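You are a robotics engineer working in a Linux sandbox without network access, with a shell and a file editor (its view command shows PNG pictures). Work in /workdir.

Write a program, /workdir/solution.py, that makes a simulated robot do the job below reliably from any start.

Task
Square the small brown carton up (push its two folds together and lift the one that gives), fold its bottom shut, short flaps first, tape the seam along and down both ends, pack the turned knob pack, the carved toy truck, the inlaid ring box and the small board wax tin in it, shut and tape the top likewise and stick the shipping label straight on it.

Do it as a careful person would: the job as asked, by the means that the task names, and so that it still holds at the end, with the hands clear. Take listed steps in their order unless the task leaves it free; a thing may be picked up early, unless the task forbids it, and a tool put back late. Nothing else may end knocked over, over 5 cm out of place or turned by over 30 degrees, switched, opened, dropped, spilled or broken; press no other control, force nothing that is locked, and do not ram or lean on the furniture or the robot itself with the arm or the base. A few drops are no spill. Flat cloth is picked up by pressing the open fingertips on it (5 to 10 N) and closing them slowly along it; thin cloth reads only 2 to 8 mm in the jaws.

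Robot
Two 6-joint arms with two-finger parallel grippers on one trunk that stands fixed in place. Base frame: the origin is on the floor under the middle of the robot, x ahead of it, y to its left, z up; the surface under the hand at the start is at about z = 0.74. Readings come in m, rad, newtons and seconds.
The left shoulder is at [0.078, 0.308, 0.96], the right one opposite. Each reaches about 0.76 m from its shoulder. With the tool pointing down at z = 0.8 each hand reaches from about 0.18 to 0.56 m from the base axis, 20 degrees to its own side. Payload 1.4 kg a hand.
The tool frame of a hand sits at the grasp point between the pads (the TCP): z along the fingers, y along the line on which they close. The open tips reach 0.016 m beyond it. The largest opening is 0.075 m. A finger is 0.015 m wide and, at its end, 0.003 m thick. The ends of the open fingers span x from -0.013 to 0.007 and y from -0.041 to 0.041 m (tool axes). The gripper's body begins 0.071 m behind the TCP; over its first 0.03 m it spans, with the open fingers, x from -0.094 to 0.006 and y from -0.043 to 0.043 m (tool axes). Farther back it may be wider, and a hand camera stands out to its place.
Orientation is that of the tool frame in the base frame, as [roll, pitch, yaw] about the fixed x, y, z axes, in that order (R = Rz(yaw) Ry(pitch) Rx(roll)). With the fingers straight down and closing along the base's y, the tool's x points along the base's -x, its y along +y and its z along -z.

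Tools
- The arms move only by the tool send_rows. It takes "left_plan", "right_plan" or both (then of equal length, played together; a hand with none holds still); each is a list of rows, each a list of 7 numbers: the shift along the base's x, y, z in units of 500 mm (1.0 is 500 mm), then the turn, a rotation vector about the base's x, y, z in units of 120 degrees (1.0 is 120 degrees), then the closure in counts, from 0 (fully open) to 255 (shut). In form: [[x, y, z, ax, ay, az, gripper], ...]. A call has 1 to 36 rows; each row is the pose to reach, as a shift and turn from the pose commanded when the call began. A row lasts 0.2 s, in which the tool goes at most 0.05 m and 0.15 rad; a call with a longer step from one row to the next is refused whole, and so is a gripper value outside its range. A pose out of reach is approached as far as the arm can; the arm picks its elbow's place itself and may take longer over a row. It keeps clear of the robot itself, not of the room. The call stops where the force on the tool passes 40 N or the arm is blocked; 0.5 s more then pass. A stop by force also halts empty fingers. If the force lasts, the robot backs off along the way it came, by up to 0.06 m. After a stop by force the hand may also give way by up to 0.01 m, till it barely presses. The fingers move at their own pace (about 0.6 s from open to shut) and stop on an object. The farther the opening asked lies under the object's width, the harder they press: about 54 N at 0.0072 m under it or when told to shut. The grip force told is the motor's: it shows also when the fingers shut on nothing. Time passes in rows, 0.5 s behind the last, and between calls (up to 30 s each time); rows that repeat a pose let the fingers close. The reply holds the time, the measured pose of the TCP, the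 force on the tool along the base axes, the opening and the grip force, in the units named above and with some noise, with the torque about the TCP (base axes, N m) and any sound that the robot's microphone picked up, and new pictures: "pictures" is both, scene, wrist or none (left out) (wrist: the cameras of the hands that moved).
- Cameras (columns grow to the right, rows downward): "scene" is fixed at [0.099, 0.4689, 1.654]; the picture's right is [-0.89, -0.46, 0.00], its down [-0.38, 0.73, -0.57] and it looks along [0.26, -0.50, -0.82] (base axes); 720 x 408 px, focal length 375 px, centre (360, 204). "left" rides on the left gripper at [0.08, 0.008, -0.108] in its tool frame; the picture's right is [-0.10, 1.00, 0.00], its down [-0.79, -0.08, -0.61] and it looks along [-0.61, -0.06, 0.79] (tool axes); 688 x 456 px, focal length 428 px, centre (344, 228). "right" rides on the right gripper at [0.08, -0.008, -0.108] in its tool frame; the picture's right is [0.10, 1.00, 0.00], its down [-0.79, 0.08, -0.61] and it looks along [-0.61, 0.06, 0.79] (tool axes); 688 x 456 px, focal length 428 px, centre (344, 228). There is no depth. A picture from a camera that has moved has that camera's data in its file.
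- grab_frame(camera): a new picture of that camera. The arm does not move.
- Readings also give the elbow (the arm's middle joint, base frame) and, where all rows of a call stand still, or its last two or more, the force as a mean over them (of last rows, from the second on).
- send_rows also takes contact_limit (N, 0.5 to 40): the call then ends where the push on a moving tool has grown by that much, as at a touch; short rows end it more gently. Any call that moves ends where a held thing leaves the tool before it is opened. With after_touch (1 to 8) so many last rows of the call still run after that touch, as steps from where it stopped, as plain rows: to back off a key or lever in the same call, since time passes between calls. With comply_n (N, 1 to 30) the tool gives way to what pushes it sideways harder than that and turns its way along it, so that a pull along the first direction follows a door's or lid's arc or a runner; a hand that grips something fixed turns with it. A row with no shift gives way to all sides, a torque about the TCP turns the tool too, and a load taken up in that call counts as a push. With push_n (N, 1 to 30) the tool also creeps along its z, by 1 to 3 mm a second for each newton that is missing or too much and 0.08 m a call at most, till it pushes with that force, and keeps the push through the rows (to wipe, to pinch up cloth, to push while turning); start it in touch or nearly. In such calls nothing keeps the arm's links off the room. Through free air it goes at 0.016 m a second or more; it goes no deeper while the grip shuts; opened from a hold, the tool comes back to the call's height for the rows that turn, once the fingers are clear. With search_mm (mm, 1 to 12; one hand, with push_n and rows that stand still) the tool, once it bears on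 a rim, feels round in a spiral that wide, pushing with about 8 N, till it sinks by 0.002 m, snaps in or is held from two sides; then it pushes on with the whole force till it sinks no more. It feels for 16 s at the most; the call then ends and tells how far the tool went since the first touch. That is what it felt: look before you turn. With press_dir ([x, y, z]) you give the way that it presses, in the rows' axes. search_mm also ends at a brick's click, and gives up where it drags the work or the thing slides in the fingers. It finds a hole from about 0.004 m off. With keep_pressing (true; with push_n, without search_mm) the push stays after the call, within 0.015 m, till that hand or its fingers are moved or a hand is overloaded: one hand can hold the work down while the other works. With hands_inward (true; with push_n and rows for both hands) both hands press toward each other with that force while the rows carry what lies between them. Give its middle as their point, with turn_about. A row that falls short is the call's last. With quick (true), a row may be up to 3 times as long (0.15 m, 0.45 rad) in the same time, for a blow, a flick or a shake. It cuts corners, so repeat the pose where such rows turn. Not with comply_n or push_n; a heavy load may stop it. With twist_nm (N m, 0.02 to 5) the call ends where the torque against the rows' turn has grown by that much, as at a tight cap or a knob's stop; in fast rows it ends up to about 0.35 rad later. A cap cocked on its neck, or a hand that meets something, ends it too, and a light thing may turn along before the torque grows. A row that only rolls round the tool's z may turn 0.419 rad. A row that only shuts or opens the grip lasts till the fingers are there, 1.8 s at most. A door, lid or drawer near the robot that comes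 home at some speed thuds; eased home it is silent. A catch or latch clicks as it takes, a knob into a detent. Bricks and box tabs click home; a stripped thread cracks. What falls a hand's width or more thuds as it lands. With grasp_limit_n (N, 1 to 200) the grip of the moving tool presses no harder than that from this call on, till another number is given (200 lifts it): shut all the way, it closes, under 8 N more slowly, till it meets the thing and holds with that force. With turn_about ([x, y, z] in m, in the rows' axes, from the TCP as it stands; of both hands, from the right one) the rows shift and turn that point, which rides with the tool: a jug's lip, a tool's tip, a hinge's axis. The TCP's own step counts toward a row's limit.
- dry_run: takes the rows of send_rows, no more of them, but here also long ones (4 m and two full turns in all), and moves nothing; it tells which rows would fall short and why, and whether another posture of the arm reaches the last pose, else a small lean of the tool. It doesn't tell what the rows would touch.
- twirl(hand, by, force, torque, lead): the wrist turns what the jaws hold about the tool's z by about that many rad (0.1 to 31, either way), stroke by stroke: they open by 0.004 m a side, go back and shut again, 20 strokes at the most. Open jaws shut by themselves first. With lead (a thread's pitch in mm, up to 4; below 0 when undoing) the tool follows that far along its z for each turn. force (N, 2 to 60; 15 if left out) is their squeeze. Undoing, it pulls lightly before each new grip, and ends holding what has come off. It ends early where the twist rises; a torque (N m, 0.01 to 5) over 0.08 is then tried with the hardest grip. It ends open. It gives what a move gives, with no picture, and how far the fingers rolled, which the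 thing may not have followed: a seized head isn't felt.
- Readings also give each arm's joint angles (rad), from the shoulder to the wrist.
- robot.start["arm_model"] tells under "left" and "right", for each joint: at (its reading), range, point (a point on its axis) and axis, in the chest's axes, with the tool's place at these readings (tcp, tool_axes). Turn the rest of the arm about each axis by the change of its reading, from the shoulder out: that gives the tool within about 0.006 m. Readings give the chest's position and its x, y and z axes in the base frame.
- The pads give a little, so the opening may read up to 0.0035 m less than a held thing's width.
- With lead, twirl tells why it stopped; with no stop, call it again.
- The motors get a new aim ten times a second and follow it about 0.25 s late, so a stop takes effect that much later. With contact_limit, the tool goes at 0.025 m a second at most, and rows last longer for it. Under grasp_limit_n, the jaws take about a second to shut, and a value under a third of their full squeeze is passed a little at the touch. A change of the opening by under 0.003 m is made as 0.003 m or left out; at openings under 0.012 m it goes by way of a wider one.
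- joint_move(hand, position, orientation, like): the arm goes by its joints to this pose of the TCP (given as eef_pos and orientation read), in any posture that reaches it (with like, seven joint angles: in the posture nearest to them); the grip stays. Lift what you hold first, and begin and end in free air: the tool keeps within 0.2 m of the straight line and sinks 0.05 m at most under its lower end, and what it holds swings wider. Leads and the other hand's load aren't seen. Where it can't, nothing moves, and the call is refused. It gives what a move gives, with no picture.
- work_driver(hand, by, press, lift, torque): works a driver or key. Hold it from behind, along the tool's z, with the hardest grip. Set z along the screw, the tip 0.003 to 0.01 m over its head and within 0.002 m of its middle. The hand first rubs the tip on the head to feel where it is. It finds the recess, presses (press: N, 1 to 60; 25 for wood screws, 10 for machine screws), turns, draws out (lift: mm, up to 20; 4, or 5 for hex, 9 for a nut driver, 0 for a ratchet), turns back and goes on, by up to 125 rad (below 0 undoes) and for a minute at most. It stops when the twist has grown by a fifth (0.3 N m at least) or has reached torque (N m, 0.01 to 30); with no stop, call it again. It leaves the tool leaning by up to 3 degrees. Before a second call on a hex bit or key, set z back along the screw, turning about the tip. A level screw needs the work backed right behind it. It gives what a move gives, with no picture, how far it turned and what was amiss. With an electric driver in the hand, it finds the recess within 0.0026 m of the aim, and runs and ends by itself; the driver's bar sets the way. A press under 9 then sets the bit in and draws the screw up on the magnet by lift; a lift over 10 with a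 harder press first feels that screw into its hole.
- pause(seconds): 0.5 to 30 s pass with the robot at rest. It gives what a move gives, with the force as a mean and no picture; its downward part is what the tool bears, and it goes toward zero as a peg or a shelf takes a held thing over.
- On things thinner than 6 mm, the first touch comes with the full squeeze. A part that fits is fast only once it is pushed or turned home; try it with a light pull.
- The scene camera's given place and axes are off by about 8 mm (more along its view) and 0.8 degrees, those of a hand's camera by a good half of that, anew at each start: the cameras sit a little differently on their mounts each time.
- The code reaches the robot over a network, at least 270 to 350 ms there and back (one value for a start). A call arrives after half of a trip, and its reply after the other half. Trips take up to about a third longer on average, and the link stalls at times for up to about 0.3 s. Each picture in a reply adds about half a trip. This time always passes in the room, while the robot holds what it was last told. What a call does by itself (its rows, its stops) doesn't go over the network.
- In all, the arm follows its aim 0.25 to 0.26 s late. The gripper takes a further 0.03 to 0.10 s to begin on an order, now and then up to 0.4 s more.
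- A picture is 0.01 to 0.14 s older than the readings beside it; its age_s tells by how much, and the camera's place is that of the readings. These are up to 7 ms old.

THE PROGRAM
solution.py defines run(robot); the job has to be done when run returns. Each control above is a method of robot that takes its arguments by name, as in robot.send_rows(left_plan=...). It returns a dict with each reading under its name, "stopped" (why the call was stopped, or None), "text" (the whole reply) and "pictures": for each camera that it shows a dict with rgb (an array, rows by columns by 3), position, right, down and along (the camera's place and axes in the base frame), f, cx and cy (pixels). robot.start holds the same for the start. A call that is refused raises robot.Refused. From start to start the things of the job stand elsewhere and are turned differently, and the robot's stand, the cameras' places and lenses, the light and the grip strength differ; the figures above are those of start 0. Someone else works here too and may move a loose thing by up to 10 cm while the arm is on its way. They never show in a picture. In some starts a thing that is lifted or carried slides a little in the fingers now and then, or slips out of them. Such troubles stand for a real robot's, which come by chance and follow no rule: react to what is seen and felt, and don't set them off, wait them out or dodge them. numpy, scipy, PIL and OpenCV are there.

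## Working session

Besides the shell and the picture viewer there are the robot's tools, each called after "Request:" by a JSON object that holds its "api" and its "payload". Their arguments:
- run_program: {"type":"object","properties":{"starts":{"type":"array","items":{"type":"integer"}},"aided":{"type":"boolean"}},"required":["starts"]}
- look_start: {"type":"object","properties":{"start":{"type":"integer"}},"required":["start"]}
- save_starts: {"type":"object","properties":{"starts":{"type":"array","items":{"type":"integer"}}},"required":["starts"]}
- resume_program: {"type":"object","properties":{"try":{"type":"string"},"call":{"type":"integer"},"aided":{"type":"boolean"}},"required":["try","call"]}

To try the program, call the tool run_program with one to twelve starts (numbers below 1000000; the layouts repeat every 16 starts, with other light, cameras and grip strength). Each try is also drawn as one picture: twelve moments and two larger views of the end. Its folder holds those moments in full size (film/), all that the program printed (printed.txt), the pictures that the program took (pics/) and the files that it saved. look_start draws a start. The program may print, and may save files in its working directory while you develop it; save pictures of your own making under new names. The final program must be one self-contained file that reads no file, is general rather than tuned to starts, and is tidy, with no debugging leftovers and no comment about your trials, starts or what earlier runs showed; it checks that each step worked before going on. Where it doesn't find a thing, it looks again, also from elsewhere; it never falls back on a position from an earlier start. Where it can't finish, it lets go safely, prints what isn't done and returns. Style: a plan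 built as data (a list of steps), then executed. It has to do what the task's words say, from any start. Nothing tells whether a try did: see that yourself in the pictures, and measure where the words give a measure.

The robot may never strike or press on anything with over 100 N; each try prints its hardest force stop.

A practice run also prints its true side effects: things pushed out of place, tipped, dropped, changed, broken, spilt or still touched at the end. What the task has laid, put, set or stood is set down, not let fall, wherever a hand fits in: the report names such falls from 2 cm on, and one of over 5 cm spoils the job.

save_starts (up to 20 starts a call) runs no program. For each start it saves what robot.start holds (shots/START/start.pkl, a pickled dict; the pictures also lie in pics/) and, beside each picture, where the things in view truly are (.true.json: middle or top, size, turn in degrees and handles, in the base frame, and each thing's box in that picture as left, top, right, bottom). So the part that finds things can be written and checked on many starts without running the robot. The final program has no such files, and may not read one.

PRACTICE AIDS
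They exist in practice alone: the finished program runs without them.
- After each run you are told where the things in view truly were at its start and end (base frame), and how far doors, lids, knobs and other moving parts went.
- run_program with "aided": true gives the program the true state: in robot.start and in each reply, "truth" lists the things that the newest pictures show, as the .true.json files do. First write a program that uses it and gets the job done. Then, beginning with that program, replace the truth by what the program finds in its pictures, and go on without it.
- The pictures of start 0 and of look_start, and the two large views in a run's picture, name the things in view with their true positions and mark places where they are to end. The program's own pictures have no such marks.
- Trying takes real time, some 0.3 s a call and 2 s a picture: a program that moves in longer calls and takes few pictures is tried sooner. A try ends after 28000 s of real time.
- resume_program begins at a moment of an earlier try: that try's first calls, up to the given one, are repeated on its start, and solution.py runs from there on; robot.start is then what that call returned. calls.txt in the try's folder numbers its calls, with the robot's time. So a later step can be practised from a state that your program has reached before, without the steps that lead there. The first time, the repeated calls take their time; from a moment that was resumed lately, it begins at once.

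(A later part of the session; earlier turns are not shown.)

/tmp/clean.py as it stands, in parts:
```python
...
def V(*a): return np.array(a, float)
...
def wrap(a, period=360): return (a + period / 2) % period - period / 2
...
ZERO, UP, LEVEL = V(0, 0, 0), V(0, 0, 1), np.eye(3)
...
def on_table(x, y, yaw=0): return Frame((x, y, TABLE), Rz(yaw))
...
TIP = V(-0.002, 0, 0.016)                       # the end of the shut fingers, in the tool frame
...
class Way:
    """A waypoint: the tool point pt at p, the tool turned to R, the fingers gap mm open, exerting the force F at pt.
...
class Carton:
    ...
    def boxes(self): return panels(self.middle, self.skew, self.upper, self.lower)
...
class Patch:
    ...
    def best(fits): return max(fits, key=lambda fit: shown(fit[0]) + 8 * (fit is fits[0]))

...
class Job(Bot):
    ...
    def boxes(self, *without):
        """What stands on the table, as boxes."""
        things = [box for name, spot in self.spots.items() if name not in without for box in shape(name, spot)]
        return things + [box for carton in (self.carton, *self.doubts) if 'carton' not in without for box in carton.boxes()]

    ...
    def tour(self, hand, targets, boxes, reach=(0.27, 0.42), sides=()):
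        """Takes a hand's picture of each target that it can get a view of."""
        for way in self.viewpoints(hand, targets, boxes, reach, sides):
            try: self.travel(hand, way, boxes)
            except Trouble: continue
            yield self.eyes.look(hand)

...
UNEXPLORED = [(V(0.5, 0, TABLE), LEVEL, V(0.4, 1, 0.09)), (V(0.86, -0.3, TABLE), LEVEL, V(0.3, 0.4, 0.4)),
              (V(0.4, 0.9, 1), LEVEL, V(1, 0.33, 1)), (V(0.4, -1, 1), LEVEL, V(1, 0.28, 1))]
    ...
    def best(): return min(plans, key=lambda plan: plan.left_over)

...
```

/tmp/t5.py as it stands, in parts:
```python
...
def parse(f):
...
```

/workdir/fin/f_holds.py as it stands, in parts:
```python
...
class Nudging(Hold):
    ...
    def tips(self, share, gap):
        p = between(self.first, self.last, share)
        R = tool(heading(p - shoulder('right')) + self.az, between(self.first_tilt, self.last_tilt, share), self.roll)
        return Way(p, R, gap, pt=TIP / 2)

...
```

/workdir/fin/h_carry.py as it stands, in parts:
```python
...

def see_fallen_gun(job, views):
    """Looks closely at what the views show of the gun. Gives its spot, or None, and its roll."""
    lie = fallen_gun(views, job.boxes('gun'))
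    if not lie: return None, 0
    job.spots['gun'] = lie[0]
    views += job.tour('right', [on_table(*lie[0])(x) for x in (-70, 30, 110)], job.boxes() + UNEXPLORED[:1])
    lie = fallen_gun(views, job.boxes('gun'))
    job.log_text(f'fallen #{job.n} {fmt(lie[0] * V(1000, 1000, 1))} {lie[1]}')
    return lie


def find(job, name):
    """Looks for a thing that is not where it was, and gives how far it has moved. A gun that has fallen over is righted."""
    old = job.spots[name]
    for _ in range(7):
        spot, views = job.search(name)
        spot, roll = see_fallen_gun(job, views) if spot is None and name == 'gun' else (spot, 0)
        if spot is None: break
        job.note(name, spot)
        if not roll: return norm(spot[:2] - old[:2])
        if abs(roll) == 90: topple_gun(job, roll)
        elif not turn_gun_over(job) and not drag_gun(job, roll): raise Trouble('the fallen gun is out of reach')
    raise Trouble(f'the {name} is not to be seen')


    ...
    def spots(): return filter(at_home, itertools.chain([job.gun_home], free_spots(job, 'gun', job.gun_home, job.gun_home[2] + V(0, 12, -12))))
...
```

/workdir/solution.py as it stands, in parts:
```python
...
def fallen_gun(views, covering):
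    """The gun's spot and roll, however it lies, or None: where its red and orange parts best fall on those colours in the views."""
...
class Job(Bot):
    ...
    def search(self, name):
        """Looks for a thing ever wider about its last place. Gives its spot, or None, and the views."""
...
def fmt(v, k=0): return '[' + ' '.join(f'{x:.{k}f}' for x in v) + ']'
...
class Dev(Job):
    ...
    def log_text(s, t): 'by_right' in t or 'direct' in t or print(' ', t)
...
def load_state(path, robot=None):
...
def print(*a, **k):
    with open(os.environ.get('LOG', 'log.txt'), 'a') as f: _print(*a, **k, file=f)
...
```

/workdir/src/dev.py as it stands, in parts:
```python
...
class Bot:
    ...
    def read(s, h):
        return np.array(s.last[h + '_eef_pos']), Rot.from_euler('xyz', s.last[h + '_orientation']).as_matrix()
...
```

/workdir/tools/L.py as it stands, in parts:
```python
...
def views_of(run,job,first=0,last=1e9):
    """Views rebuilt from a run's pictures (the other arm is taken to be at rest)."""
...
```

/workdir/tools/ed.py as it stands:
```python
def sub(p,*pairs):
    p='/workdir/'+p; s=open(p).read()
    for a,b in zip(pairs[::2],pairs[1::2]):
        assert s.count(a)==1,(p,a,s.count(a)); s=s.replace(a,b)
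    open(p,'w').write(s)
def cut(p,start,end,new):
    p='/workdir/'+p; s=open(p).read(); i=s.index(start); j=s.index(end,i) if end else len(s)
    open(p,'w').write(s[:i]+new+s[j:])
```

```bash
cd /workdir; for s in 8 9 10 15 6 3; do echo "== $s"; grep -vE "^#[^h]*$|see #|label|look the table" runs/106_start$s/log.txt | cut -c1-130 | tail -24; done
```

```text
== 8
  gun #44 0.2 r20[523 -542 24][373 -560 35]
  dropped at [374 -544 812] # 74
  after # 82 [433 -519 133] ('[442 -519 769]', 133.0, 0)
1 drop #82 cpu1 real134 m295 lW=2 c[482 -115 742]-98/0
  gun #87 5.3 r10[434 -519 132][493 -540 36]
  gun #95 5.4 r10[434 -519 132][493 -540 36]
  gun #115 0.1 r20[491 -537 37][523 -542 24]
2 back #136 cpu5 real203 m295 lW=2 c[482 -115 742]-98/0
  gun #136 0.2 r20[518 -545 25][373 -560 35]
  dropped at [439 -459 829] # 168
  after # 176 [604 -514 149] ('[612 -515 769]', 150.0, 0)
3 drop #176 cpu1 real260 m295 lW=2 c[482 -115 742]-98/0
  gun #181 40.0 
  gun #181 21.8 r50[605 -515 150][433 -560 62]
  Nudging -8 40 26 0 | 0.0
  #193 NOTE stopped in row 25 (right hand): the held thing left the tool; the commanded pose is now th []
  #194 realigned left
  #195 realigned right
  gun #203 16.0 r30[544 -480 168][493 -540 36]
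  gun #203 2.4 r30[544 -480 168][433 -560 71]
  gun #211 2.5 r30[545 -480 168][433 -560 71]
  gun #226 2.4 r0[433 -560 71][493 -540 12]
  gun #246 0.1 r20[489 -540 11][523 -542 24]
4 back #265 cpu9 real378 m295 lW=2 c[482 -115 742]-98/0
== 9
  gun #50 0.0 r0[476 -504 1][389 -564 50]
  dropped at [348 -519 831] # 74
  fallen #95 [519 -712 58] 0
  after # 97 [519 -712 58] ('[508 -712 769]', 58.0, 0)
1 drop #97 cpu6 real169 m300 lW=2 c[464 -133 742]-95/0
  gun #103 40.0 
  Nudging 0 47 30 0 | 0.0
  gun #128 40.0 
  Nudging 0 40 30 0 | 0.0
  gun #156 40.0 
  gun #156 15.0 r40[532 -579 112][429 -564 57]
  Nudging 0 40 30 0 | 0.0
  gun #174 40.0 
  gun #174 1.6 r20[469 -535 130][429 -544 41]
  gun #182 1.6 r20[469 -535 130][409 -544 40]
  gun #197 0.0 r0[409 -544 40][476 -504 1]
2 back #216 cpu10 real354 m300 lW=2 c[464 -133 742]-95/0
== 10
  gun #129 40.0 
  gun #129 1.8 r30[501 -476 122][425 -504 62]
  gun #137 1.8 r30[502 -475 123][425 -504 63]
  gun #151 0.0 r0[425 -504 63][445 -377 3]
2 back #171 cpu5 real273 m286 lW=2 c[448 -163 742]2/0
  gun #171 0.0 r0[446 -381 6][385 -564 50]
  dropped at [505 -445 832] # 205
  after # 213 [724 -403 180] ('[731 -400 769]', 180.0, 0)
3 drop #213 cpu1 real336 m286 lW=2 c[448 -163 742]2/0
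  gun #218 40.0 
  Nudging -10 40 15 0 | 0.0
  #228 NOTE stopped in row 22 (right hand): the held thing left the tool; the commanded pose is now th []
  #229 realigned left
  #230 realigned right
  fallen #253 [540 -393 160] 180
  turn over #253 [540 -393 160] cost 0.1 0.5
  fallen #280 [681 -406 200] 0
  gun #280 40.0 
  Nudging -1 40 17 0 | 0.0
  #301 NOTE stopped in row 29 (right hand): the held thing left the tool; the commanded pose is now th []
  #302 realigned left
  #303 realigned right
  TROUBLE #306 return_gun: test over
FAILED 4 back #306: test over
== 15
  gun #50 0.0 r0[492 -482 -24][385 -564 50]
  dropped at [464 -504 811] # 84
  fallen #104 [503 -569 134] -90
  Nudging 12 42 30 0 | 0.0
  after # 119 [581 -482 111] ('[598 -470 769]', 113.0, 0)
1 drop #119 cpu5 real198 m300 lW=2 c[437 -90 742]-100/0
  gun #124 40.0 
  gun #124 21.9 r50[582 -482 112][405 -544 69]
  Nudging 0 40 30 0 | 0.0
  gun #143 40.0 
  gun #143 1.8 r20[470 -534 116][425 -504 46]
  gun #156 0.0 r0[425 -504 46][492 -482 -24]
2 back #175 cpu6 real284 m300 lW=2 c[437 -90 742]-100/0
  gun #175 0.0 r0[490 -481 -24][385 -564 50]
  dropped at [458 -470 809] # 208
  fallen #229 [529 -417 118] 0
  after # 231 [529 -417 118] ('[537 -404 772]', 123.0, 4)
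3 drop #231 cpu5 real371 m300 lW=2 c[437 -90 742]-100/0
== 6
  gun #44 0.0 r0[462 -549 6][385 -560 50]
  dropped at [435 -481 844] # 77
  fallen #97 [550 -699 140] -90
  Nudging 26 43 40 1 | 0.1
  after # 113 [632 -615 111] ('[651 -596 769]', 113.0, 0)
1 drop #113 cpu5 real194 m296 lW=2 c[414 -129 742]-28/0
  fallen #132 [636 -618 114] 0
  gun #132 40.0 
  Nudging 0 40 30 0 | 0.0
  gun #153 40.0 
  gun #153 0.1 r20[481 -468 124][405 -500 65]
  gun #161 0.1 r20[481 -469 123][405 -500 65]
  gun #173 0.0 r0[405 -500 65][462 -549 6]
2 back #192 cpu7 real316 m296 lW=2 c[414 -129 742]-28/0
  gun #192 0.0 r0[461 -550 6][385 -560 50]
#223 r[125 -236 346] F[-2 -1 -4]  heard: thud
  dropped at [418 -474 869] # 224
  after # 232 [382 -711 180] ('[400 -708 767]', -163.0, 176)
3 drop #232 cpu1 real376 m296 lW=2 c[414 -129 742]-28/0
== 3
  gun #49 0.0 r10[354 -570 -18][373 -620 35]
#83 r[255 12 327] F[-2 -2 -3]  heard: thud
  dropped at [432 -522 846] # 84
  fallen #106 [490 -767 170] 180
  turn over #106 [490 -767 170] cost 50.0 50.0
  Nudging 0 40 30 0 | 0.0
  fallen #132 [396 -697 162] 180
  turn over #132 [396 -697 162] cost 0.7 1.3
  fallen #167 [448 -638 154] -90
  Nudging 4 38 34 36 | 3.3
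  fallen #194 [460 -549 216] -90
  Nudging -4 23 30 -8 | 0.1
  after # 210 [409 -503 -163] ('[403 -499 774]', -163.0, 11)
1 drop #210 cpu21 real360 m297 lW=2 c[302 -241 742]-66/0
  gun #215 40.0 
  gun #215 3.6 r0[409 -502 -163][433 -640 -116]
  gun #223 3.6 r0[409 -501 -163][433 -640 -116]
  gun #238 0.0 r10[433 -640 -116][354 -570 -18]
2 back #256 cpu4 real421 m297 lW=2 c[302 -241 742]-66/0
```

```bash
cd /workdir; grep -A9 "Nudging -10 40 15" runs/106_start10/log.txt | cut -c1-110;  grep -A8 "Nudging -8 40 26" runs/106_start8/log.txt | cut -c1-110; grep -A7 "Nudging 0 40 30" runs/106_start9/log.txt | cut -c1-110; grep -A7 "Nudging 0 40 30" runs/106_start6/log.txt | cut -c1-110; cat tools/clean.py
```

```text
  Nudging -10 40 15 0 | 0.0
#226 r[131 -189 41] F[1 -0 -1] g66 
#227 r[134 -190 41] F[-0 0 0] g24 
  #228 NOTE stopped in row 22 (right hand): the held thing left the tool; the commanded pose is now th []
  #229 realigned left
  #230 realigned right
#230 r[27 -217 36] F[-0 0 0] 
#231 r[32 -219 30] F[-0 0 0] g66 
#232 r[17 -212 104] F[-0 0 1] g66 
  fallen #253 [540 -393 160] 180
  Nudging -8 40 26 0 | 0.0
#189 r[271 48 94] F[-0 0 0] g66 
#190 r[269 49 94] F[-0 -0 0] g66 
#191 r[274 68 41] F[0 0 -0] g66 
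#192 r[275 72 42] F[0 -1 0] g24 
  #193 NOTE stopped in row 25 (right hand): the held thing left the tool; the commanded pose is now th []
  #194 realigned left
  #195 realigned right
#195 r[291 -49 38] F[0 -0 0] 
  Nudging 0 40 30 0 | 0.0
#144 r[412 127 92] F[0 1 -1] g66 
#145 r[410 128 91] F[0 -0 0] g66 
#146 r[416 148 43] F[1 1 -1] g66 
#147 r[421 148 43] F[-1 0 -0] g4 
#148 r[314 61 42] F[-1 -2 1] g2 
#149 r[310 60 33] F[-0 0 0] g66 
#150 r[305 45 107] F[-0 -0 1] g66 
--
  Nudging 0 40 30 0 | 0.0
#164 r[288 80 36] F[0 1 -0] g66 
#165 r[292 86 40] F[-1 -1 1] g2 
#166 r[304 -54 41] F[-1 -1 1] g3 
#167 r[306 -54 33] F[-1 -1 1] g66 
#168 r[300 -67 109] F[-0 -0 0] g66 
  gun #174 40.0 
  gun #174 1.6 r20[469 -535 130][429 -544 41]
  Nudging 0 40 30 0 | 0.0
#140 r[326 -178 93] F[-1 -0 2] g66 
#141 r[327 -179 100] F[-0 0 1] g66 
#142 r[344 -176 39] F[1 0 -0] g66 
#143 r[348 -178 41] F[-0 1 -0] g2 
#145 r[116 -172 43] F[-2 -1 2] g2 
#146 r[114 -172 33] F[-1 -0 2] g66 
#147 r[99 -178 108] F[-0 0 1] g66 
# builds the final solution.py from fin/: drops the dev hooks and puts each statement on its own line
import ast, glob, re, sys
src = ''.join(open(f).read() for f in sorted(glob.glob('/workdir/fin/*.py')))
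lines = [l for l in src.split('\n') if not re.match(r'\s*((job|self)\.log\w*\(|trace, job\.trace =|job\.trace =)', l)]
src = '\n'.join(lines)
while True:
    lines = src.split('\n'); edits = {}
    for node in ast.walk(ast.parse(src)):
        for field in ('body', 'orelse'):
            body = getattr(node, field, None)
            if not isinstance(body, list) or not body: continue
            first = body[0]; head = lines[first.lineno - 1].encode()[:first.col_offset].decode()
            for a, b in zip(body, body[1:]):
                if a.end_lineno != b.lineno: continue
                if head.strip():
                    l = lines[first.lineno - 1]; pad = ' ' * (len(l) - len(l.lstrip()) + 4)
                    edits.setdefault(first.lineno, head.rstrip() + '\n' + pad + l[len(head):])
                else:
                    l = lines[b.lineno - 1]
                    edits.setdefault(b.lineno, l[:a.end_col_offset] + '\n' + head + l[b.col_offset:])
                break
    if not edits: break
    src = '\n'.join(edits.get(k + 1, l) for k, l in enumerate(lines))
src = re.sub(r'\n+(# -{20,} .*)\n+', r'\n\n\n\1\n\n', src)
assert not re.search(r'\bfmt\b|\.log_|\.trace|job\.n\b|open\(|pickle', src)
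compile(src, 'solution.py', 'exec')
open(sys.argv[1] if len(sys.argv) > 1 else '/workdir/solution.py', 'w').write(src)
print(len(src.split('\n')), 'lines, longest', max(map(len, src.split('\n'))), '; over 140:', sum(len(l) > 140 for l in src.split('\n')))
```

```bash
cd /workdir; cat > /tmp/e5.py <<'E'
exec(open('/workdir/tools/ed.py').read())
sub('fin/f_holds.py','return Way(p, R, gap, pt=TIP / 2)','return Way(p, R, gap, pt=ZERO if self.gap else TIP / 2)')
sub('fin/h_carry.py','''        spot, roll = see_fallen_gun(job, views) if spot is None and name == 'gun' else (spot, 0)
''','''        unmoved = spot is not None and norm((spot - old)[:2]) < 0.02 and abs(wrap(spot[2] - old[2])) < 10
        spot, roll = see_fallen_gun(job, spot, views) if name == 'gun' and not unmoved else (spot, 0)
''')
cut('fin/h_carry.py','def see_fallen_gun(','def find(job, name):','''def see_fallen_gun(job, spot, views):
    """Looks closely at a gun that may have fallen over; spot is where it seems to lie flat, or None. Gives its spot and its roll."""
    lie = fallen_gun(views, job.boxes('gun'))
    if not lie: return spot, 0
    job.spots['gun'] = lie[0]
    views += job.tour('right', [on_table(*lie[0])(x) for x in (-70, 30, 110)], job.boxes() + UNEXPLORED[:1])
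    lie = fallen_gun(views, job.boxes('gun'))
    job.log_text(f'fallen #{job.n} {fmt(lie[0] * V(1000, 1000, 1))} {lie[1]}')
    return lie if lie[1] or spot is None else (spot, 0)


''')
E
python3 /tmp/e5.py; cat > /tmp/g2.py <<'E'
exec(open('/workdir/tools/L.py').read())
import time
for r,st in (('106_start6','s3.pkl'),('106_start15','s3.pkl'),('106_start8','s3.pkl')):
    job=load_state(f'/workdir/runs/{r}/{st}')
    fs=sorted(glob.glob(f'/workdir/runs/{r}/pics/*.png'),key=lambda f:int(os.path.basename(f).split('_')[0]))
    ns=[int(os.path.basename(f).split('_')[0]) for f in fs]
    print(r,[os.path.basename(f) for f in fs[-8:]])
    if r.endswith('6'):
        views=views_of(r,job,ns[-4],ns[-2]); t=time.time(); print(fallen_gun(views,job.boxes('gun')),time.time()-t)
E
python3 /tmp/g2.py; python3 tools/clean.py; python3 - <<'E'
import ast,collections
src=open('/workdir/solution.py').read(); t=ast.parse(src)
names=collections.Counter(n.id for n in ast.walk(t) if isinstance(n,ast.Name) and isinstance(n.ctx,ast.Load))
attrs=collections.Counter(n.attr for n in ast.walk(t) if isinstance(n,ast.Attribute) and isinstance(n.ctx,ast.Load))
for n in ast.walk(t):
    if isinstance(n,(ast.FunctionDef,ast.ClassDef)) and not names[n.name] and not attrs[n.name] and not n.name.startswith('__'): print('unused def',n.name)
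    if isinstance(n,ast.FunctionDef):
        st={x.id for x in ast.walk(n) if isinstance(x,ast.Name) and isinstance(x.ctx,ast.Store)}|{a.arg for a in n.args.args}; ld={x.id for x in ast.walk(n) if isinstance(x,ast.Name) and isinstance(x.ctx,ast.Load)}
        u=st-ld-{'_','self'}
        if u: print('unused local',n.name,u)
for n in t.body:
    if isinstance(n,ast.Assign):
        for x in ast.walk(n):
            if isinstance(x,ast.Name) and isinstance(x.ctx,ast.Store) and not names[x.id]: print('unused const',x.id)
    if isinstance(n,(ast.Import,ast.ImportFrom)):
        for a in n.names:
            if not names[a.asname or a.name]: print('unused import',a.name)
for n in ast.walk(t):
    if isinstance(n,ast.Attribute) and isinstance(n.ctx,ast.Store) and not attrs[n.attr]: print('unused attr',n.attr)
import builtins
defined={x.id for x in ast.walk(t) if isinstance(x,ast.Name) and isinstance(x.ctx,ast.Store)}|{x.name for x in ast.walk(t) if isinstance(x,(ast.FunctionDef,ast.ClassDef))}|{x.arg for x in ast.walk(t) if isinstance(x,ast.arg)}|{(a.asname or a.name) for x in ast.walk(t) if isinstance(x,(ast.Import,ast.ImportFrom)) for a in x.names}|set(dir(builtins))|{x.name for x in ast.walk(t) if isinstance(x,ast.ExceptHandler)}
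print('undefined',set(names)-defined)
E
grep -n -iE "truth|trial|\bstart [0-9]|debug|print\(|earlier run|usually|found to" solution.py | cut -c1-170; head -20 solution.py
```

```text
106_start6 ['244_scene.png', '246_right.png', '248_right.png', '251_right.png', '262_scene.png', '264_right.png', '266_right.png', '268_scene.png']
(array([  0.39355705,  -0.75037269, 198.        ]), 180) 0.3582282066345215
106_start15 ['250_right.png', '253_right.png', '255_right.png', '258_right.png', '260_right.png', '262_right.png', '264_right.png', '266_scene.png']
106_start8 ['262_right.png', '277_scene.png', '279_right.png', '281_right.png', '283_right.png', '297_scene.png', '299_right.png', '301_right.png']
2593 lines, longest 171 ; over 140: 26
unused def run
unused local keeps {'mm'}
unused local bent {'angle'}
unused local more {'x'}
undefined set()
1160:    LOST = V(0.004, 0.004, 3)           # by how much the carton usually falls short of a stroke
1301:        """The fingertip on a flap at this angle. An effort of 1 is the force that the crease usually takes."""
2590:            print(f'Could not {what}: {job.trouble}. Not done:', '; '.join(later for later, *_ in PLAN[k:]))
2592:    print('The carton is packed, taped and labelled.')
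"""Squares up a flat carton, shuts and tapes its bottom, packs it, shuts and tapes its top and labels it.

The work is listed in PLAN at the end of the file. Lengths are metres in the base frame. Places on a
thing are millimetres in that thing's Frame, and angles that are written out are degrees.
"""
import contextlib
import copy
import itertools
import math
import re

import cv2
import numpy as np
from numpy.linalg import norm
from scipy.optimize import least_squares
from scipy.signal import find_peaks
from scipy.spatial.transform import Rotation

rad, deg = math.radians, math.degrees
```

```bash
cd /workdir; sed -i 's/by how much the carton usually falls short of a stroke/by how much the carton falls short of a stroke/; s/An effort of 1 is the force that the crease usually takes\./An effort of 1 is the nominal force of its crease./' fin/f_holds.py; python3 tools/clean.py; grep -n -E "#" solution.py | grep -v -- "-----" | sed 's/.*# //' | tr '\n' '|' | cut -c1-5000; echo; awk 'length>140{print NR": "length}' solution.py | tr '\n' ' '; rm -rf bak/fin_2150; cp -r fin bak/fin_2220; cp solution.py bak/solution_2220.py
```

```text
2593 lines, longest 171 ; over 140: 26
the end of the shut fingers, in the tool frame|N m per rad by which a joint trails its aim|rad by which friction holds a joint back|the shelf with what is under it|the hand as the robot sees it when it keeps clear of itself|whether the robot's command may differ from the one last sent|true joint angles less the readings|where a held weight acts, in the tool frame, and that weight|points on a held thing, in the tool frame|the table's near edge (x), and its right and left edges (y)|the free paths from each end|the card's thickness and a flap's length, mm|the carton inside, mm|the middles of these parts in the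 gun's frame|how the gun can lie: its roll about the handle, 0 on its plate, and its pitch then|the tool's place on the gun while it tapes|range of hue in degrees, range of colour strength, and least brightness|a thing's parts: their colour, and points on their skin in its frame|the grey rim that parts the tin's green top from its green side|the x of what is pressed on, and its usable half sizes|N|by how much the carton falls short of a stroke|how far the lower end may trail behind, mm|by how many degrees the hands lean away from each other beyond what has been chosen|the roller: how far down the walls, x at the walls, x while the left hand shifts|the tipping that brings the blade to the wall; how far gun and fingers give under the roller's push, mm|N|off: by how much the roller has been felt to stand off, mm|by how much the held label has been seen to be off, in mm and degrees|how much farther in than usual it is pinched, mm|spots: x, y and yaw of each thing that stands on the table|other states that the carton may be in, until it has been seen|the hands and waypoints of grasps that came to nothing|by hand: the thing in it, the grip, and the spot to set it down at|how many strips of tape have not lain as they should|a thing's width between the pads, mm|by how much wider the fingers open, mm|N|about where the right hand is freest to turn the gun|an awkwardness at which a move is not tried|where its weight acts, and that weight|seconds for which a crease is held, so that it springs back less|N|The hand only just fits into the carton, and the short flaps swing down to 40 mm above its floor, so the taller things go|in the middle. A slot gives the thing's x, y and z there, the hand's lean along and across the carton that keeps it off|the walls, where on the thing it is held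 (how far along and how high), and how far it sways out past its neighbours.|mm above the floor|

458: 152 582: 153 604: 141 966: 152 974: 141 1032: 141 1156: 142 1177: 167 1189: 155 1227: 148 1259: 141 1266: 142 1327: 171 1340: 160 1354: 142 1386: 143 1456: 164 1479: 146 1534: 142 1941: 157 1998: 143 2038: 141 2149: 151 2235: 142 2387: 146 2517: 148 
```

```bash
cd /workdir; python3 - <<'E'
s=open('tools/clean.py').read()
s=s.replace("assert not re.search(", '''import io, tokenize
before = ast.dump(ast.parse(src))
def wrapped(src):
    lines = src.split('\\n'); stack = []; best = {}
    for node in ast.walk(ast.parse(src)):
        body = getattr(node, 'body', None)
        if isinstance(body, list) and body and not isinstance(node, ast.Module) and body[0].lineno == node.lineno and len(lines[node.lineno - 1]) > 140 and body[0].end_lineno == node.lineno:
            l = lines[node.lineno - 1]; k = body[0].col_offset
            lines[node.lineno - 1] = l[:k].rstrip() + '\\n' + ' ' * (node.col_offset + 4) + l[k:]
            return '\\n'.join(lines)
    toks = list(tokenize.generate_tokens(io.StringIO(src).readline))
    for t, nxt in zip(toks, toks[1:]):
        if t.type == tokenize.OP and t.string in '([{': stack.append(t.end[1])
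        elif t.type == tokenize.OP and t.string in ')]}': stack.pop()
        row, col = nxt.start
        if stack and t.end[0] == row and len(lines[row - 1]) > 140 and (t.string == ',' or nxt.string == 'for') and nxt.type != tokenize.NL and stack[-1] + 20 < col < 138 and stack[-1] + len(lines[row - 1]) - col <= 140:
            best[row] = min(best.get(row, (99,)), (len(stack), -col, stack[-1]))
    for row, (_, col, pad) in best.items():
        l = lines[row - 1]; lines[row - 1] = l[:-col].rstrip() + '\\n' + ' ' * pad + l[-col:]
    return '\\n'.join(lines)
while wrapped(src) != src: src = wrapped(src)
assert ast.dump(ast.parse(src)) == before
assert not re.search(''',1)
open('tools/clean.py','w').write(s)
E
python3 tools/clean.py; awk 'length>140{print NR": "$0}' solution.py
```

```text
2618 lines, longest 142 ; over 140: 1
1368:     LOW, END, PAUSE = 66, LENGTH / 2 + BOARD + 10, 52       # the roller: how far down the walls, x at the walls, x while the left hand shifts
```

```bash
cd /workdir; sed -i 's/BOARD + 10, 52       # the roller: how far/BOARD + 10, 52   # the roller: how far/' fin/f_holds.py; python3 tools/clean.py; rm -rf bak/fin_2220; cp -r fin bak/fin_2220; cp solution.py bak/solution_2220.py
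```

```text
2618 lines, longest 140 ; over 140: 0
```

Request:
{"api": "run_program", "payload": {"starts": [200,201,202,203,204,205,206,207,208,209,210,211]}}

```text
start 200: the program ran to its end; ended at 2005 s after 803 calls; force stops 0; side effects: none; picture: runs/107_start200/film.png
truly, at the start (base frame, m): small brown carton middle [0.482, -0.115, 0.742], turned -98.0 degrees; turned knob pack middle [0.491, 0.068, 0.758], turned -153.0 degrees; small brown carton inside top [0.437, -0.109, 0.818], turned -98.0 degrees; carved toy truck middle [0.386, 0.133, 0.759], turned -110.0 degrees; inlaid ring box middle [0.56, 0.164, 0.759], turned 139.0 degrees; small board wax tin middle [0.309, -0.029, 0.755], turned -174.0 degrees; shipping label middle [0.639, 0.031, 0.815], turned -102.0 degrees; small brown carton back bottom flap middle [0.373, -0.251, 0.751], turned to 0.0 degrees (shut 90.0, open 0.0); small brown carton front bottom flap middle [0.394, -0.103, 0.742], turned to 0.0 degrees (shut 90.0, open 0.0); small brown carton left bottom flap middle [0.402, -0.069, 0.748], turned to 0.0 degrees (shut 90.0, open 0.0); small brown carton back wall middle [0.461, -0.264, 0.751], turned to 178.0 degrees (shut 90.0, open 0.0); small brown carton left wall middle [0.486, -0.08, 0.748], turned to 2.0 degrees (shut 90.0, open 0.0); small brown carton back top flap middle [0.549, -0.276, 0.751], turned to 0.0 degrees (shut 90.0, open 0.0); small brown carton front top flap middle [0.569, -0.128, 0.742], turned to 0.0 degrees (shut 90.0, open 0.0); small brown carton left top flap middle [0.57, -0.092, 0.748], turned to 0.0 degrees (shut 90.0, open 0.0); label feeder middle [0.665, 0.026, 0.777], turned -102.0 degrees
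truly, at the end (base frame, m): small brown carton middle [0.475, -0.047, 0.792], turned -44.0 degrees; shipping label middle [0.423, -0.103, 0.845], turned -135.0 degrees; small brown carton back wall middle [0.372, -0.161, 0.792], turned to 92.4 degrees (shut 90.0, open 0.0); small brown carton back top flap middle [0.399, -0.134, 0.843], turned to 90.2 degrees (shut 90.0, open 0.0); red tape gun middle [0.532, -0.546, 0.769], turned 23.0 degrees; small brown carton right top flap middle [0.475, -0.157, 0.839], turned to 90.0 degrees (shut 90.0, open 0.0); small brown carton right wall middle [0.503, -0.182, 0.792], turned to 87.6 degrees (shut 90.0, open 0.0); small brown carton left top flap middle [0.371, -0.052, 0.838], turned to 91.4 degrees (shut 90.0, open 0.0); small brown carton front top flap middle [0.448, -0.074, 0.843], turned to 90.3 degrees (shut 90.0, open 0.0)
truly, parts that move: small brown carton back bottom flap turns from 90 (shut) to 0 (open) degrees: 0 at the start, -9.2 to 90.4 on the way, 90 at the end; small brown carton front bottom flap turns from 90 (shut) to 0 (open) degrees: 0 at the start, -2.3 to 90.4 on the way, 90 at the end; small brown carton left bottom flap turns from 90 (shut) to 0 (open) degrees: 0 at the start, 0 to 149.9 on the way, 89.7 at the end; small brown carton back wall turns from 90 (shut) to 0 (open) degrees: 178 at the start, 45 to 178 on the way, 92.4 at the end; small brown carton left wall turns from 90 (shut) to 0 (open) degrees: 2 at the start, 2 to 135 on the way, 87.6 at the end; small brown carton back top flap turns from 90 (shut) to 0 (open) degrees: 0 at the start, -2.4 to 90.4 on the way, 90.2 at the end; small brown carton front top flap turns from 90 (shut) to 0 (open) degrees: 0 at the start, -10.2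 to 90.4 on the way, 90.3 at the end; small brown carton left top flap turns from 90 (shut) to 0 (open) degrees: 0 at the start, 0 to 151.5 on the way, 91.4 at the end
The carton is packed, taped and labelled.

start 201: the program ran to its end; ended at 2349 s after 901 calls; force stops 0; side effects: none; picture: runs/107_start201/film.png
truly, at the start (base frame, m): small brown carton middle [0.464, -0.133, 0.742], turned -95.0 degrees; turned knob pack middle [0.32, 0.332, 0.758], turned -18.0 degrees; small brown carton inside top [0.419, -0.129, 0.818], turned -95.0 degrees; carved toy truck middle [0.323, 0.158, 0.759], turned -51.0 degrees; inlaid ring box middle [0.426, 0.146, 0.759], turned -104.0 degrees; small board wax tin middle [0.573, 0.263, 0.755], turned -50.0 degrees; shipping label middle [0.575, 0.106, 0.815], turned -115.0 degrees; small brown carton left bottom flap middle [0.382, -0.091, 0.748], turned to 0.0 degrees (shut 90.0, open 0.0); small brown carton front bottom flap middle [0.375, -0.125, 0.742], turned to 0.0 degrees (shut 90.0, open 0.0); small brown carton left wall middle [0.467, -0.098, 0.748], turned to 2.0 degrees (shut 90.0, open 0.0); small brown carton back bottom flap middle [0.362, -0.274, 0.751], turned to 0.0 degrees (shut 90.0, open 0.0); small brown carton left top flap middle [0.552, -0.106, 0.748], turned to 0.0 degrees (shut 90.0, open 0.0); small brown carton back wall middle [0.45, -0.283, 0.751], turned to 178.0 degrees (shut 90.0, open 0.0); small brown carton front top flap middle [0.552, -0.141, 0.742], turned to 0.0 degrees (shut 90.0, open 0.0); label feeder middle [0.599, 0.095, 0.777], turned -115.0 degrees; small brown carton back top flap middle [0.538, -0.291, 0.751], turned to 0.0 degrees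 (shut 90.0, open 0.0)
truly, at the end (base frame, m): small brown carton middle [0.477, -0.06, 0.792], turned -36.0 degrees; shipping label middle [0.575, 0.106, 0.815], turned -115.0 degrees; small brown carton back top flap middle [0.414, -0.157, 0.843], turned to 90.2 degrees (shut 90.0, open 0.0); small brown carton left top flap middle [0.375, -0.08, 0.839], turned to 90.3 degrees (shut 90.0, open 0.0); small brown carton back wall middle [0.392, -0.188, 0.792], turned to 92.4 degrees (shut 90.0, open 0.0); small brown carton front top flap middle [0.455, -0.091, 0.843], turned to 90.3 degrees (shut 90.0, open 0.0); small brown carton right top flap middle [0.493, -0.169, 0.839], turned to 90.0 degrees (shut 90.0, open 0.0); small brown carton left wall middle [0.344, -0.059, 0.792], turned to 87.6 degrees (shut 90.0, open 0.0); small brown carton right wall middle [0.525, -0.19, 0.792], turned to 87.6 degrees (shut 90.0, open 0.0); label feeder middle [0.599, 0.095, 0.777], turned -115.0 degrees; red tape gun middle [0.38, -0.575, 0.769], turned 55.0 degrees
truly, parts that move: small brown carton left bottom flap turns from 90 (shut) to 0 (open) degrees: 0 at the start, 0 to 161.3 on the way, 89.7 at the end; small brown carton front bottom flap turns from 90 (shut) to 0 (open) degrees: 0 at the start, -2 to 90.5 on the way, 90 at the end; small brown carton left wall turns from 90 (shut) to 0 (open) degrees: 2 at the start, 2 to 135 on the way, 87.6 at the end; small brown carton back bottom flap turns from 90 (shut) to 0 (open) degrees: 0 at the start, -8.4 to 90.4 on the way, 90 at the end; small brown carton left top flap turns from 90 (shut) to 0 (open) degrees: 0 at the start, 0 to 149.7 on the way, 90.3 at the end; small brown carton back wall turns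 from 90 (shut) to 0 (open) degrees: 178 at the start, 45 to 178 on the way, 92.4 at the end; small brown carton front top flap turns from 90 (shut) to 0 (open) degrees: 0 at the start, -12.7 to 90.3 on the way, 90.3 at the end; small brown carton back top flap turns from 90 (shut) to 0 (open) degrees: 0 at the start, -0.3 to 90.3 on the way, 90.2 at the end
Could not tape the top: the tape does not lie as it should. Not done: tape the top; make way to the label; stick the label on; press the label down; put the tape gun back; take the hands clear

start 202: the program ran to its end; ended at 2287 s after 935 calls; force stops 0; side effects: none; picture: runs/107_start202/film.png
truly, at the start (base frame, m): small brown carton middle [0.448, -0.163, 0.742], turned 2.0 degrees; turned knob pack middle [0.471, 0.086, 0.758], turned -10.0 degrees; small brown carton inside top [0.45, -0.208, 0.818], turned 2.0 degrees; carved toy truck middle [0.35, 0.192, 0.759], turned -113.0 degrees; inlaid ring box middle [0.432, 0.17, 0.759], turned 179.0 degrees; small board wax tin middle [0.433, 0.332, 0.755], turned -27.0 degrees; shipping label middle [0.592, 0.081, 0.815], turned -125.0 degrees; small brown carton left top flap middle [0.409, -0.08, 0.748], turned to 0.0 degrees (shut 90.0, open 0.0); small brown carton left wall middle [0.413, -0.165, 0.748], turned to 2.0 degrees (shut 90.0, open 0.0); small brown carton front top flap middle [0.444, -0.074, 0.742], turned to 0.0 degrees (shut 90.0, open 0.0); small brown carton left bottom flap middle [0.416, -0.249, 0.748], turned to 0.0 degrees (shut 90.0, open 0.0); small brown carton front bottom flap middle [0.451, -0.252, 0.742], turned to 0.0 degrees (shut 90.0, open 0.0); red tape gun middle [0.459, -0.375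, 0.769], turned 2.0 degrees; small brown carton back top flap middle [0.594, -0.068, 0.751], turned to 0.0 degrees (shut 90.0, open 0.0); small brown carton back wall middle [0.597, -0.157, 0.751], turned to 178.0 degrees (shut 90.0, open 0.0); label feeder middle [0.613, 0.066, 0.777], turned -125.0 degrees
truly, at the end (base frame, m): small brown carton middle [0.475, -0.057, 0.792], turned -37.0 degrees; shipping label middle [0.432, -0.119, 0.845], turned -125.0 degrees; red tape gun middle [0.453, -0.376, 0.769], turned 3.0 degrees; small brown carton back wall middle [0.388, -0.184, 0.792], turned to 92.2 degrees (shut 90.0, open 0.0); small brown carton back top flap middle [0.411, -0.153, 0.843], turned to 90.2 degrees (shut 90.0, open 0.0); small brown carton right top flap middle [0.49, -0.166, 0.839], turned to 90.0 degrees (shut 90.0, open 0.0); small brown carton right wall middle [0.521, -0.187, 0.792], turned to 87.8 degrees (shut 90.0, open 0.0); small brown carton left top flap middle [0.373, -0.076, 0.837], turned to 92.5 degrees (shut 90.0, open 0.0); small brown carton front top flap middle [0.452, -0.088, 0.843], turned to 90.3 degrees (shut 90.0, open 0.0); small brown carton left wall middle [0.341, -0.054, 0.792], turned to 87.8 degrees (shut 90.0, open 0.0)
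truly, parts that move: small brown carton left top flap turns from 90 (shut) to 0 (open) degrees: 0 at the start, 0 to 153.7 on the way, 92.5 at the end; small brown carton left wall turns from 90 (shut) to 0 (open) degrees: 2 at the start, 2 to 135 on the way, 87.8 at the end; small brown carton front top flap turns from 90 (shut) to 0 (open) degrees: 0 at the start, -12.7 to 90.4 on the way, 90.3 at the end; small brown carton left bottom flap turns from 90 (shut) to 0 (open) degrees: 0 at the start, 0 to 160 on the way, 89.7 at the end; small brown carton front bottom flap turns from 90 (shut) to 0 (open) degrees: 0 at the start, -2.3 to 90.5 on the way, 90 at the end; small brown carton back top flap turns from 90 (shut) to 0 (open) degrees: 0 at the start, -3.5 to 90.4 on the way, 90.2 at the end; small brown carton back wall turns from 90 (shut) to 0 (open) degrees: 178 at the start, 45 to 178 on the way, 92.2 at the end; small brown carton back bottom flap turns from 90 (shut) to 0 (open) degrees: 0 at the start, -9.3 to 90.4 on the way, 90 at the end
The carton is packed, taped and labelled.

start 203: the program ran to its end; ended at 2295 s after 918 calls; force stops 0; side effects: none; picture: runs/107_start203/film.png
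truly, at the start (base frame, m): turned knob pack middle [0.455, 0.115, 0.758], turned -174.0 degrees; carved toy truck middle [0.394, 0.197, 0.759], turned -9.0 degrees; inlaid ring box middle [0.397, -0.007, 0.759], turned 8.0 degrees; small board wax tin middle [0.55, 0.129, 0.755], turned 169.0 degrees; shipping label middle [0.543, -0.017, 0.815], turned -75.0 degrees; small brown carton left wall middle [0.317, -0.185, 0.748], turned to 2.0 degrees (shut 90.0, open 0.0); small brown carton left top flap middle [0.401, -0.179, 0.748], turned to 0.0 degrees (shut 90.0, open 0.0); small brown carton front top flap middle [0.408, -0.213, 0.742], turned to 0.0 degrees (shut 90.0, open 0.0); small brown carton left bottom flap middle [0.232, -0.192, 0.748], turned to 0.0 degrees (shut 90.0, open 0.0); small brown carton front bottom flap middle [0.231, -0.227, 0.742], turned to 0.0 degrees (shut 90.0, open 0.0); small brown carton back wall middle [0.332, -0.37, 0.751], turned to 178.0 degrees (shut 90.0, open 0.0); small brown carton back top flap middle [0.42, -0.363, 0.751], turned to 0.0 degrees (shut 90.0, open 0.0); small brown carton back bottom flap middle [0.243, -0.377, 0.751], turned to 0.0 degrees (shut 90.0, open 0.0); label feeder middle [0.568, -0.01, 0.777], turned -75.0 degrees
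truly, at the end (base frame, m): small brown carton middle [0.446, -0.125, 0.792], turned -40.0 degrees; shipping label middle [0.397, -0.187, 0.845], turned -129.0 degrees; small brown carton back wall middle [0.351, -0.246, 0.792], turned to 91.8 degrees (shut 90.0, open 0.0); small brown carton back top flap middle [0.375, -0.216, 0.843], turned to 90.2 degrees (shut 90.0, open 0.0); small brown carton right top flap middle [0.454, -0.234, 0.839], turned to 90.0 degrees (shut 90.0, open 0.0); small brown carton left top flap middle [0.342, -0.137, 0.838], turned to 92.0 degrees (shut 90.0, open 0.0); small brown carton back bottom flap middle [0.375, -0.216, 0.742], turned to 90.0 degrees (shut 90.0, open 0.0); small brown carton right wall middle [0.484, -0.257, 0.792], turned to 88.2 degrees (shut 90.0, open 0.0); small brown carton front top flap middle [0.421, -0.154, 0.843], turned to 90.3 degrees (shut 90.0, open 0.0); red tape gun middle [0.477, -0.616, 0.769], turned 3.0 degrees; small brown carton left wall middle [0.312, -0.114, 0.792], turned to 88.2 degrees (shut 90.0, open 0.0)
truly, parts that move: small brown carton left wall turns from 90 (shut) to 0 (open) degrees: 2 at the start, 2 to 134.7 on the way, 88.2 at the end; small brown carton left top flap turns from 90 (shut) to 0 (open) degrees: 0 at the start, 0 to 153 on the way, 92 at the end; small brown carton front top flap turns from 90 (shut) to 0 (open) degrees: 0 at the start, -18 to 90.4 on the way, 90.3 at the end; small brown carton left bottom flap turns from 90 (shut) to 0 (open) degrees: 0 at the start, 0 to 158 on the way, 89.8 at the end; small brown carton front bottom flap turns from 90 (shut) to 0 (open) degrees: 0 at the start, -2.1 to 90.5 on the way, 90.1 at the end; small brown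 carton back wall turns from 90 (shut) to 0 (open) degrees: 178 at the start, 45.3 to 178 on the way, 91.8 at the end; small brown carton back top flap turns from 90 (shut) to 0 (open) degrees: 0 at the start, -0.5 to 90.4 on the way, 90.2 at the end; small brown carton back bottom flap turns from 90 (shut) to 0 (open) degrees: 0 at the start, -9 to 90.4 on the way, 90 at the end
The carton is packed, taped and labelled.

start 204: the program ran to its end; ended at 2053 s after 827 calls; force stops 0; side effects: none; picture: runs/107_start204/film.png
truly, at the start (base frame, m): turned knob pack middle [0.512, 0.284, 0.758], turned 112.0 degrees; small brown carton inside top [0.361, -0.237, 0.818], turned -1.0 degrees; carved toy truck middle [0.283, 0.239, 0.759], turned 55.0 degrees; inlaid ring box middle [0.346, 0.079, 0.759], turned -87.0 degrees; small board wax tin middle [0.411, 0.236, 0.755], turned -77.0 degrees; shipping label middle [0.503, 0.092, 0.815], turned -118.0 degrees; small brown carton left wall middle [0.327, -0.192, 0.748], turned to 2.0 degrees (shut 90.0, open 0.0); small brown carton left top flap middle [0.328, -0.107, 0.748], turned to 0.0 degrees (shut 90.0, open 0.0); small brown carton front top flap middle [0.363, -0.104, 0.742], turned to 0.0 degrees (shut 90.0, open 0.0); small brown carton left bottom flap middle [0.326, -0.277, 0.748], turned to 0.0 degrees (shut 90.0, open 0.0); small brown carton front bottom flap middle [0.361, -0.282, 0.742], turned to 0.0 degrees (shut 90.0, open 0.0); small brown carton back wall middle [0.512, -0.195, 0.751], turned to 178.0 degrees (shut 90.0, open 0.0); small brown carton back top flap middle [0.513, -0.106, 0.751], turned to 0.0 degrees (shut 90.0, open 0.0); small brown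 carton back bottom flap middle [0.511, -0.284, 0.751], turned to 0.0 degrees (shut 90.0, open 0.0); label feeder middle [0.526, 0.08, 0.777], turned -118.0 degrees; red tape gun middle [0.429, -0.498, 0.769], turned 14.0 degrees
truly, at the end (base frame, m): small brown carton middle [0.467, -0.071, 0.792], turned -45.0 degrees; shipping label middle [0.423, -0.126, 0.845], turned -133.0 degrees; red tape gun middle [0.427, -0.5, 0.769], turned 13.0 degrees; small brown carton back wall middle [0.362, -0.183, 0.792], turned to 91.6 degrees (shut 90.0, open 0.0); small brown carton back top flap middle [0.389, -0.156, 0.843], turned to 90.2 degrees (shut 90.0, open 0.0); small brown carton right top flap middle [0.466, -0.18, 0.839], turned to 90.0 degrees (shut 90.0, open 0.0); small brown carton right wall middle [0.493, -0.206, 0.792], turned to 88.4 degrees (shut 90.0, open 0.0); small brown carton left top flap middle [0.363, -0.074, 0.838], turned to 91.9 degrees (shut 90.0, open 0.0); small brown carton front top flap middle [0.44, -0.098, 0.843], turned to 90.3 degrees (shut 90.0, open 0.0); small brown carton left wall middle [0.335, -0.048, 0.792], turned to 88.4 degrees (shut 90.0, open 0.0)
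truly, parts that move: small brown carton left wall turns from 90 (shut) to 0 (open) degrees: 2 at the start, 2 to 135 on the way, 88.4 at the end; small brown carton left top flap turns from 90 (shut) to 0 (open) degrees: 0 at the start, 0 to 153.1 on the way, 91.9 at the end; small brown carton front top flap turns from 90 (shut) to 0 (open) degrees: 0 at the start, -12.8 to 90.4 on the way, 90.3 at the end; small brown carton left bottom flap turns from 90 (shut) to 0 (open) degrees: 0 at the start, 0 to 153.8 on the way, 89.7 at the end; small brown carton front bottom flap turns from 90 (shut) to 0 (open) degrees: 0 at the start, -1.5 to 90.4 on the way, 90.1 at the end; small brown carton back wall turns from 90 (shut) to 0 (open) degrees: 178 at the start, 45 to 178 on the way, 91.6 at the end; small brown carton back top flap turns from 90 (shut) to 0 (open) degrees: 0 at the start, -0.4 to 90.4 on the way, 90.2 at the end; small brown carton back bottom flap turns from 90 (shut) to 0 (open) degrees: 0 at the start, -10.4 to 90.4 on the way, 90 at the end
The carton is packed, taped and labelled.

start 205: the program ran to its end; ended at 2214 s after 885 calls; force stops 0; side effects: none; picture: runs/107_start205/film.png
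truly, at the start (base frame, m): small brown carton middle [0.418, -0.194, 0.742], turned -73.0 degrees; turned knob pack middle [0.492, 0.197, 0.758], turned -53.0 degrees; small brown carton inside top [0.375, -0.207, 0.818], turned -73.0 degrees; carved toy truck middle [0.309, 0.204, 0.759], turned 162.0 degrees; inlaid ring box middle [0.356, 0.04, 0.759], turned 169.0 degrees; small board wax tin middle [0.272, 0.062, 0.755], turned 69.0 degrees; shipping label middle [0.509, 0.012, 0.815], turned -59.0 degrees; small brown carton left bottom flap middle [0.326, -0.185, 0.748], turned to 0.0 degrees (shut 90.0, open 0.0); small brown carton front bottom flap middle [0.333, -0.22, 0.742], turned to 0.0 degrees (shut 90.0, open 0.0); small brown carton left wall middle [0.408, -0.161, 0.748], turned to 2.0 degrees (shut 90.0, open 0.0); small brown carton left top flap middle [0.489, -0.136, 0.748], turned to 0.0 degrees (shut 90.0, open 0.0); small brown carton back bottom flap middle [0.376, -0.364, 0.751], turned to 0.0 degrees (shut 90.0, open 0.0); small brown carton front top flap middle [0.503, -0.169, 0.742], turned to 0.0 degrees (shut 90.0, open 0.0); small brown carton back wall middle [0.461, -0.338, 0.751], turned to 178.0 degrees (shut 90.0, open 0.0); small brown carton back top flap middle [0.546, -0.312, 0.751], turned to 0.0 degrees (shut 90.0, open 0.0); label feeder middle [0.531, 0.025, 0.777], turned -59.0 degrees
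truly, at the end (base frame, m): shipping label middle [0.414, -0.181, 0.845], turned -130.0 degrees; red tape gun middle [0.377, -0.577, 0.769], turned 8.0 degrees; small brown carton back wall middle [0.375, -0.242, 0.792], turned to 92.4 degrees (shut 90.0, open 0.0); small brown carton back top flap middle [0.399, -0.212, 0.843], turned to 90.2 degrees (shut 90.0, open 0.0); small brown carton right top flap middle [0.477, -0.229, 0.839], turned to 90.0 degrees (shut 90.0, open 0.0); small brown carton left top flap middle [0.366, -0.133, 0.839], turned to 90.7 degrees (shut 90.0, open 0.0); small brown carton back bottom flap middle [0.399, -0.212, 0.742], turned to 90.0 degrees (shut 90.0, open 0.0); small brown carton right wall middle [0.508, -0.252, 0.792], turned to 87.6 degrees (shut 90.0, open 0.0); small brown carton front top flap middle [0.444, -0.149, 0.843], turned to 90.3 degrees (shut 90.0, open 0.0); small brown carton left wall middle [0.335, -0.11, 0.792], turned to 87.6 degrees (shut 90.0, open 0.0)
truly, parts that move: small brown carton left bottom flap turns from 90 (shut) to 0 (open) degrees: 0 at the start, 0 to 153.4 on the way, 89.7 at the end; small brown carton front bottom flap turns from 90 (shut) to 0 (open) degrees: 0 at the start, -3 to 90.4 on the way, 90 at the end; small brown carton left wall turns from 90 (shut) to 0 (open) degrees: 2 at the start, 2 to 134.1 on the way, 87.6 at the end; small brown carton left top flap turns from 90 (shut) to 0 (open) degrees: 0 at the start, 0 to 151 on the way, 90.7 at the end; small brown carton back bottom flap turns from 90 (shut) to 0 (open) degrees: 0 at the start, -9.4 to 90.4 on the way, 90 at the end; small brown carton front top flap turns from 90 (shut) to 0 (open) degrees: 0 at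 the start, -15.1 to 90.3 on the way, 90.3 at the end; small brown carton back wall turns from 90 (shut) to 0 (open) degrees: 178 at the start, 45.9 to 178 on the way, 92.4 at the end; small brown carton back top flap turns from 90 (shut) to 0 (open) degrees: 0 at the start, -1 to 90.4 on the way, 90.2 at the end
The carton is packed, taped and labelled.

start 206: the program ran to its end; ended at 2113 s after 843 calls; force stops 1, the hardest at 40 N; side effects: none; picture: runs/107_start206/film.png
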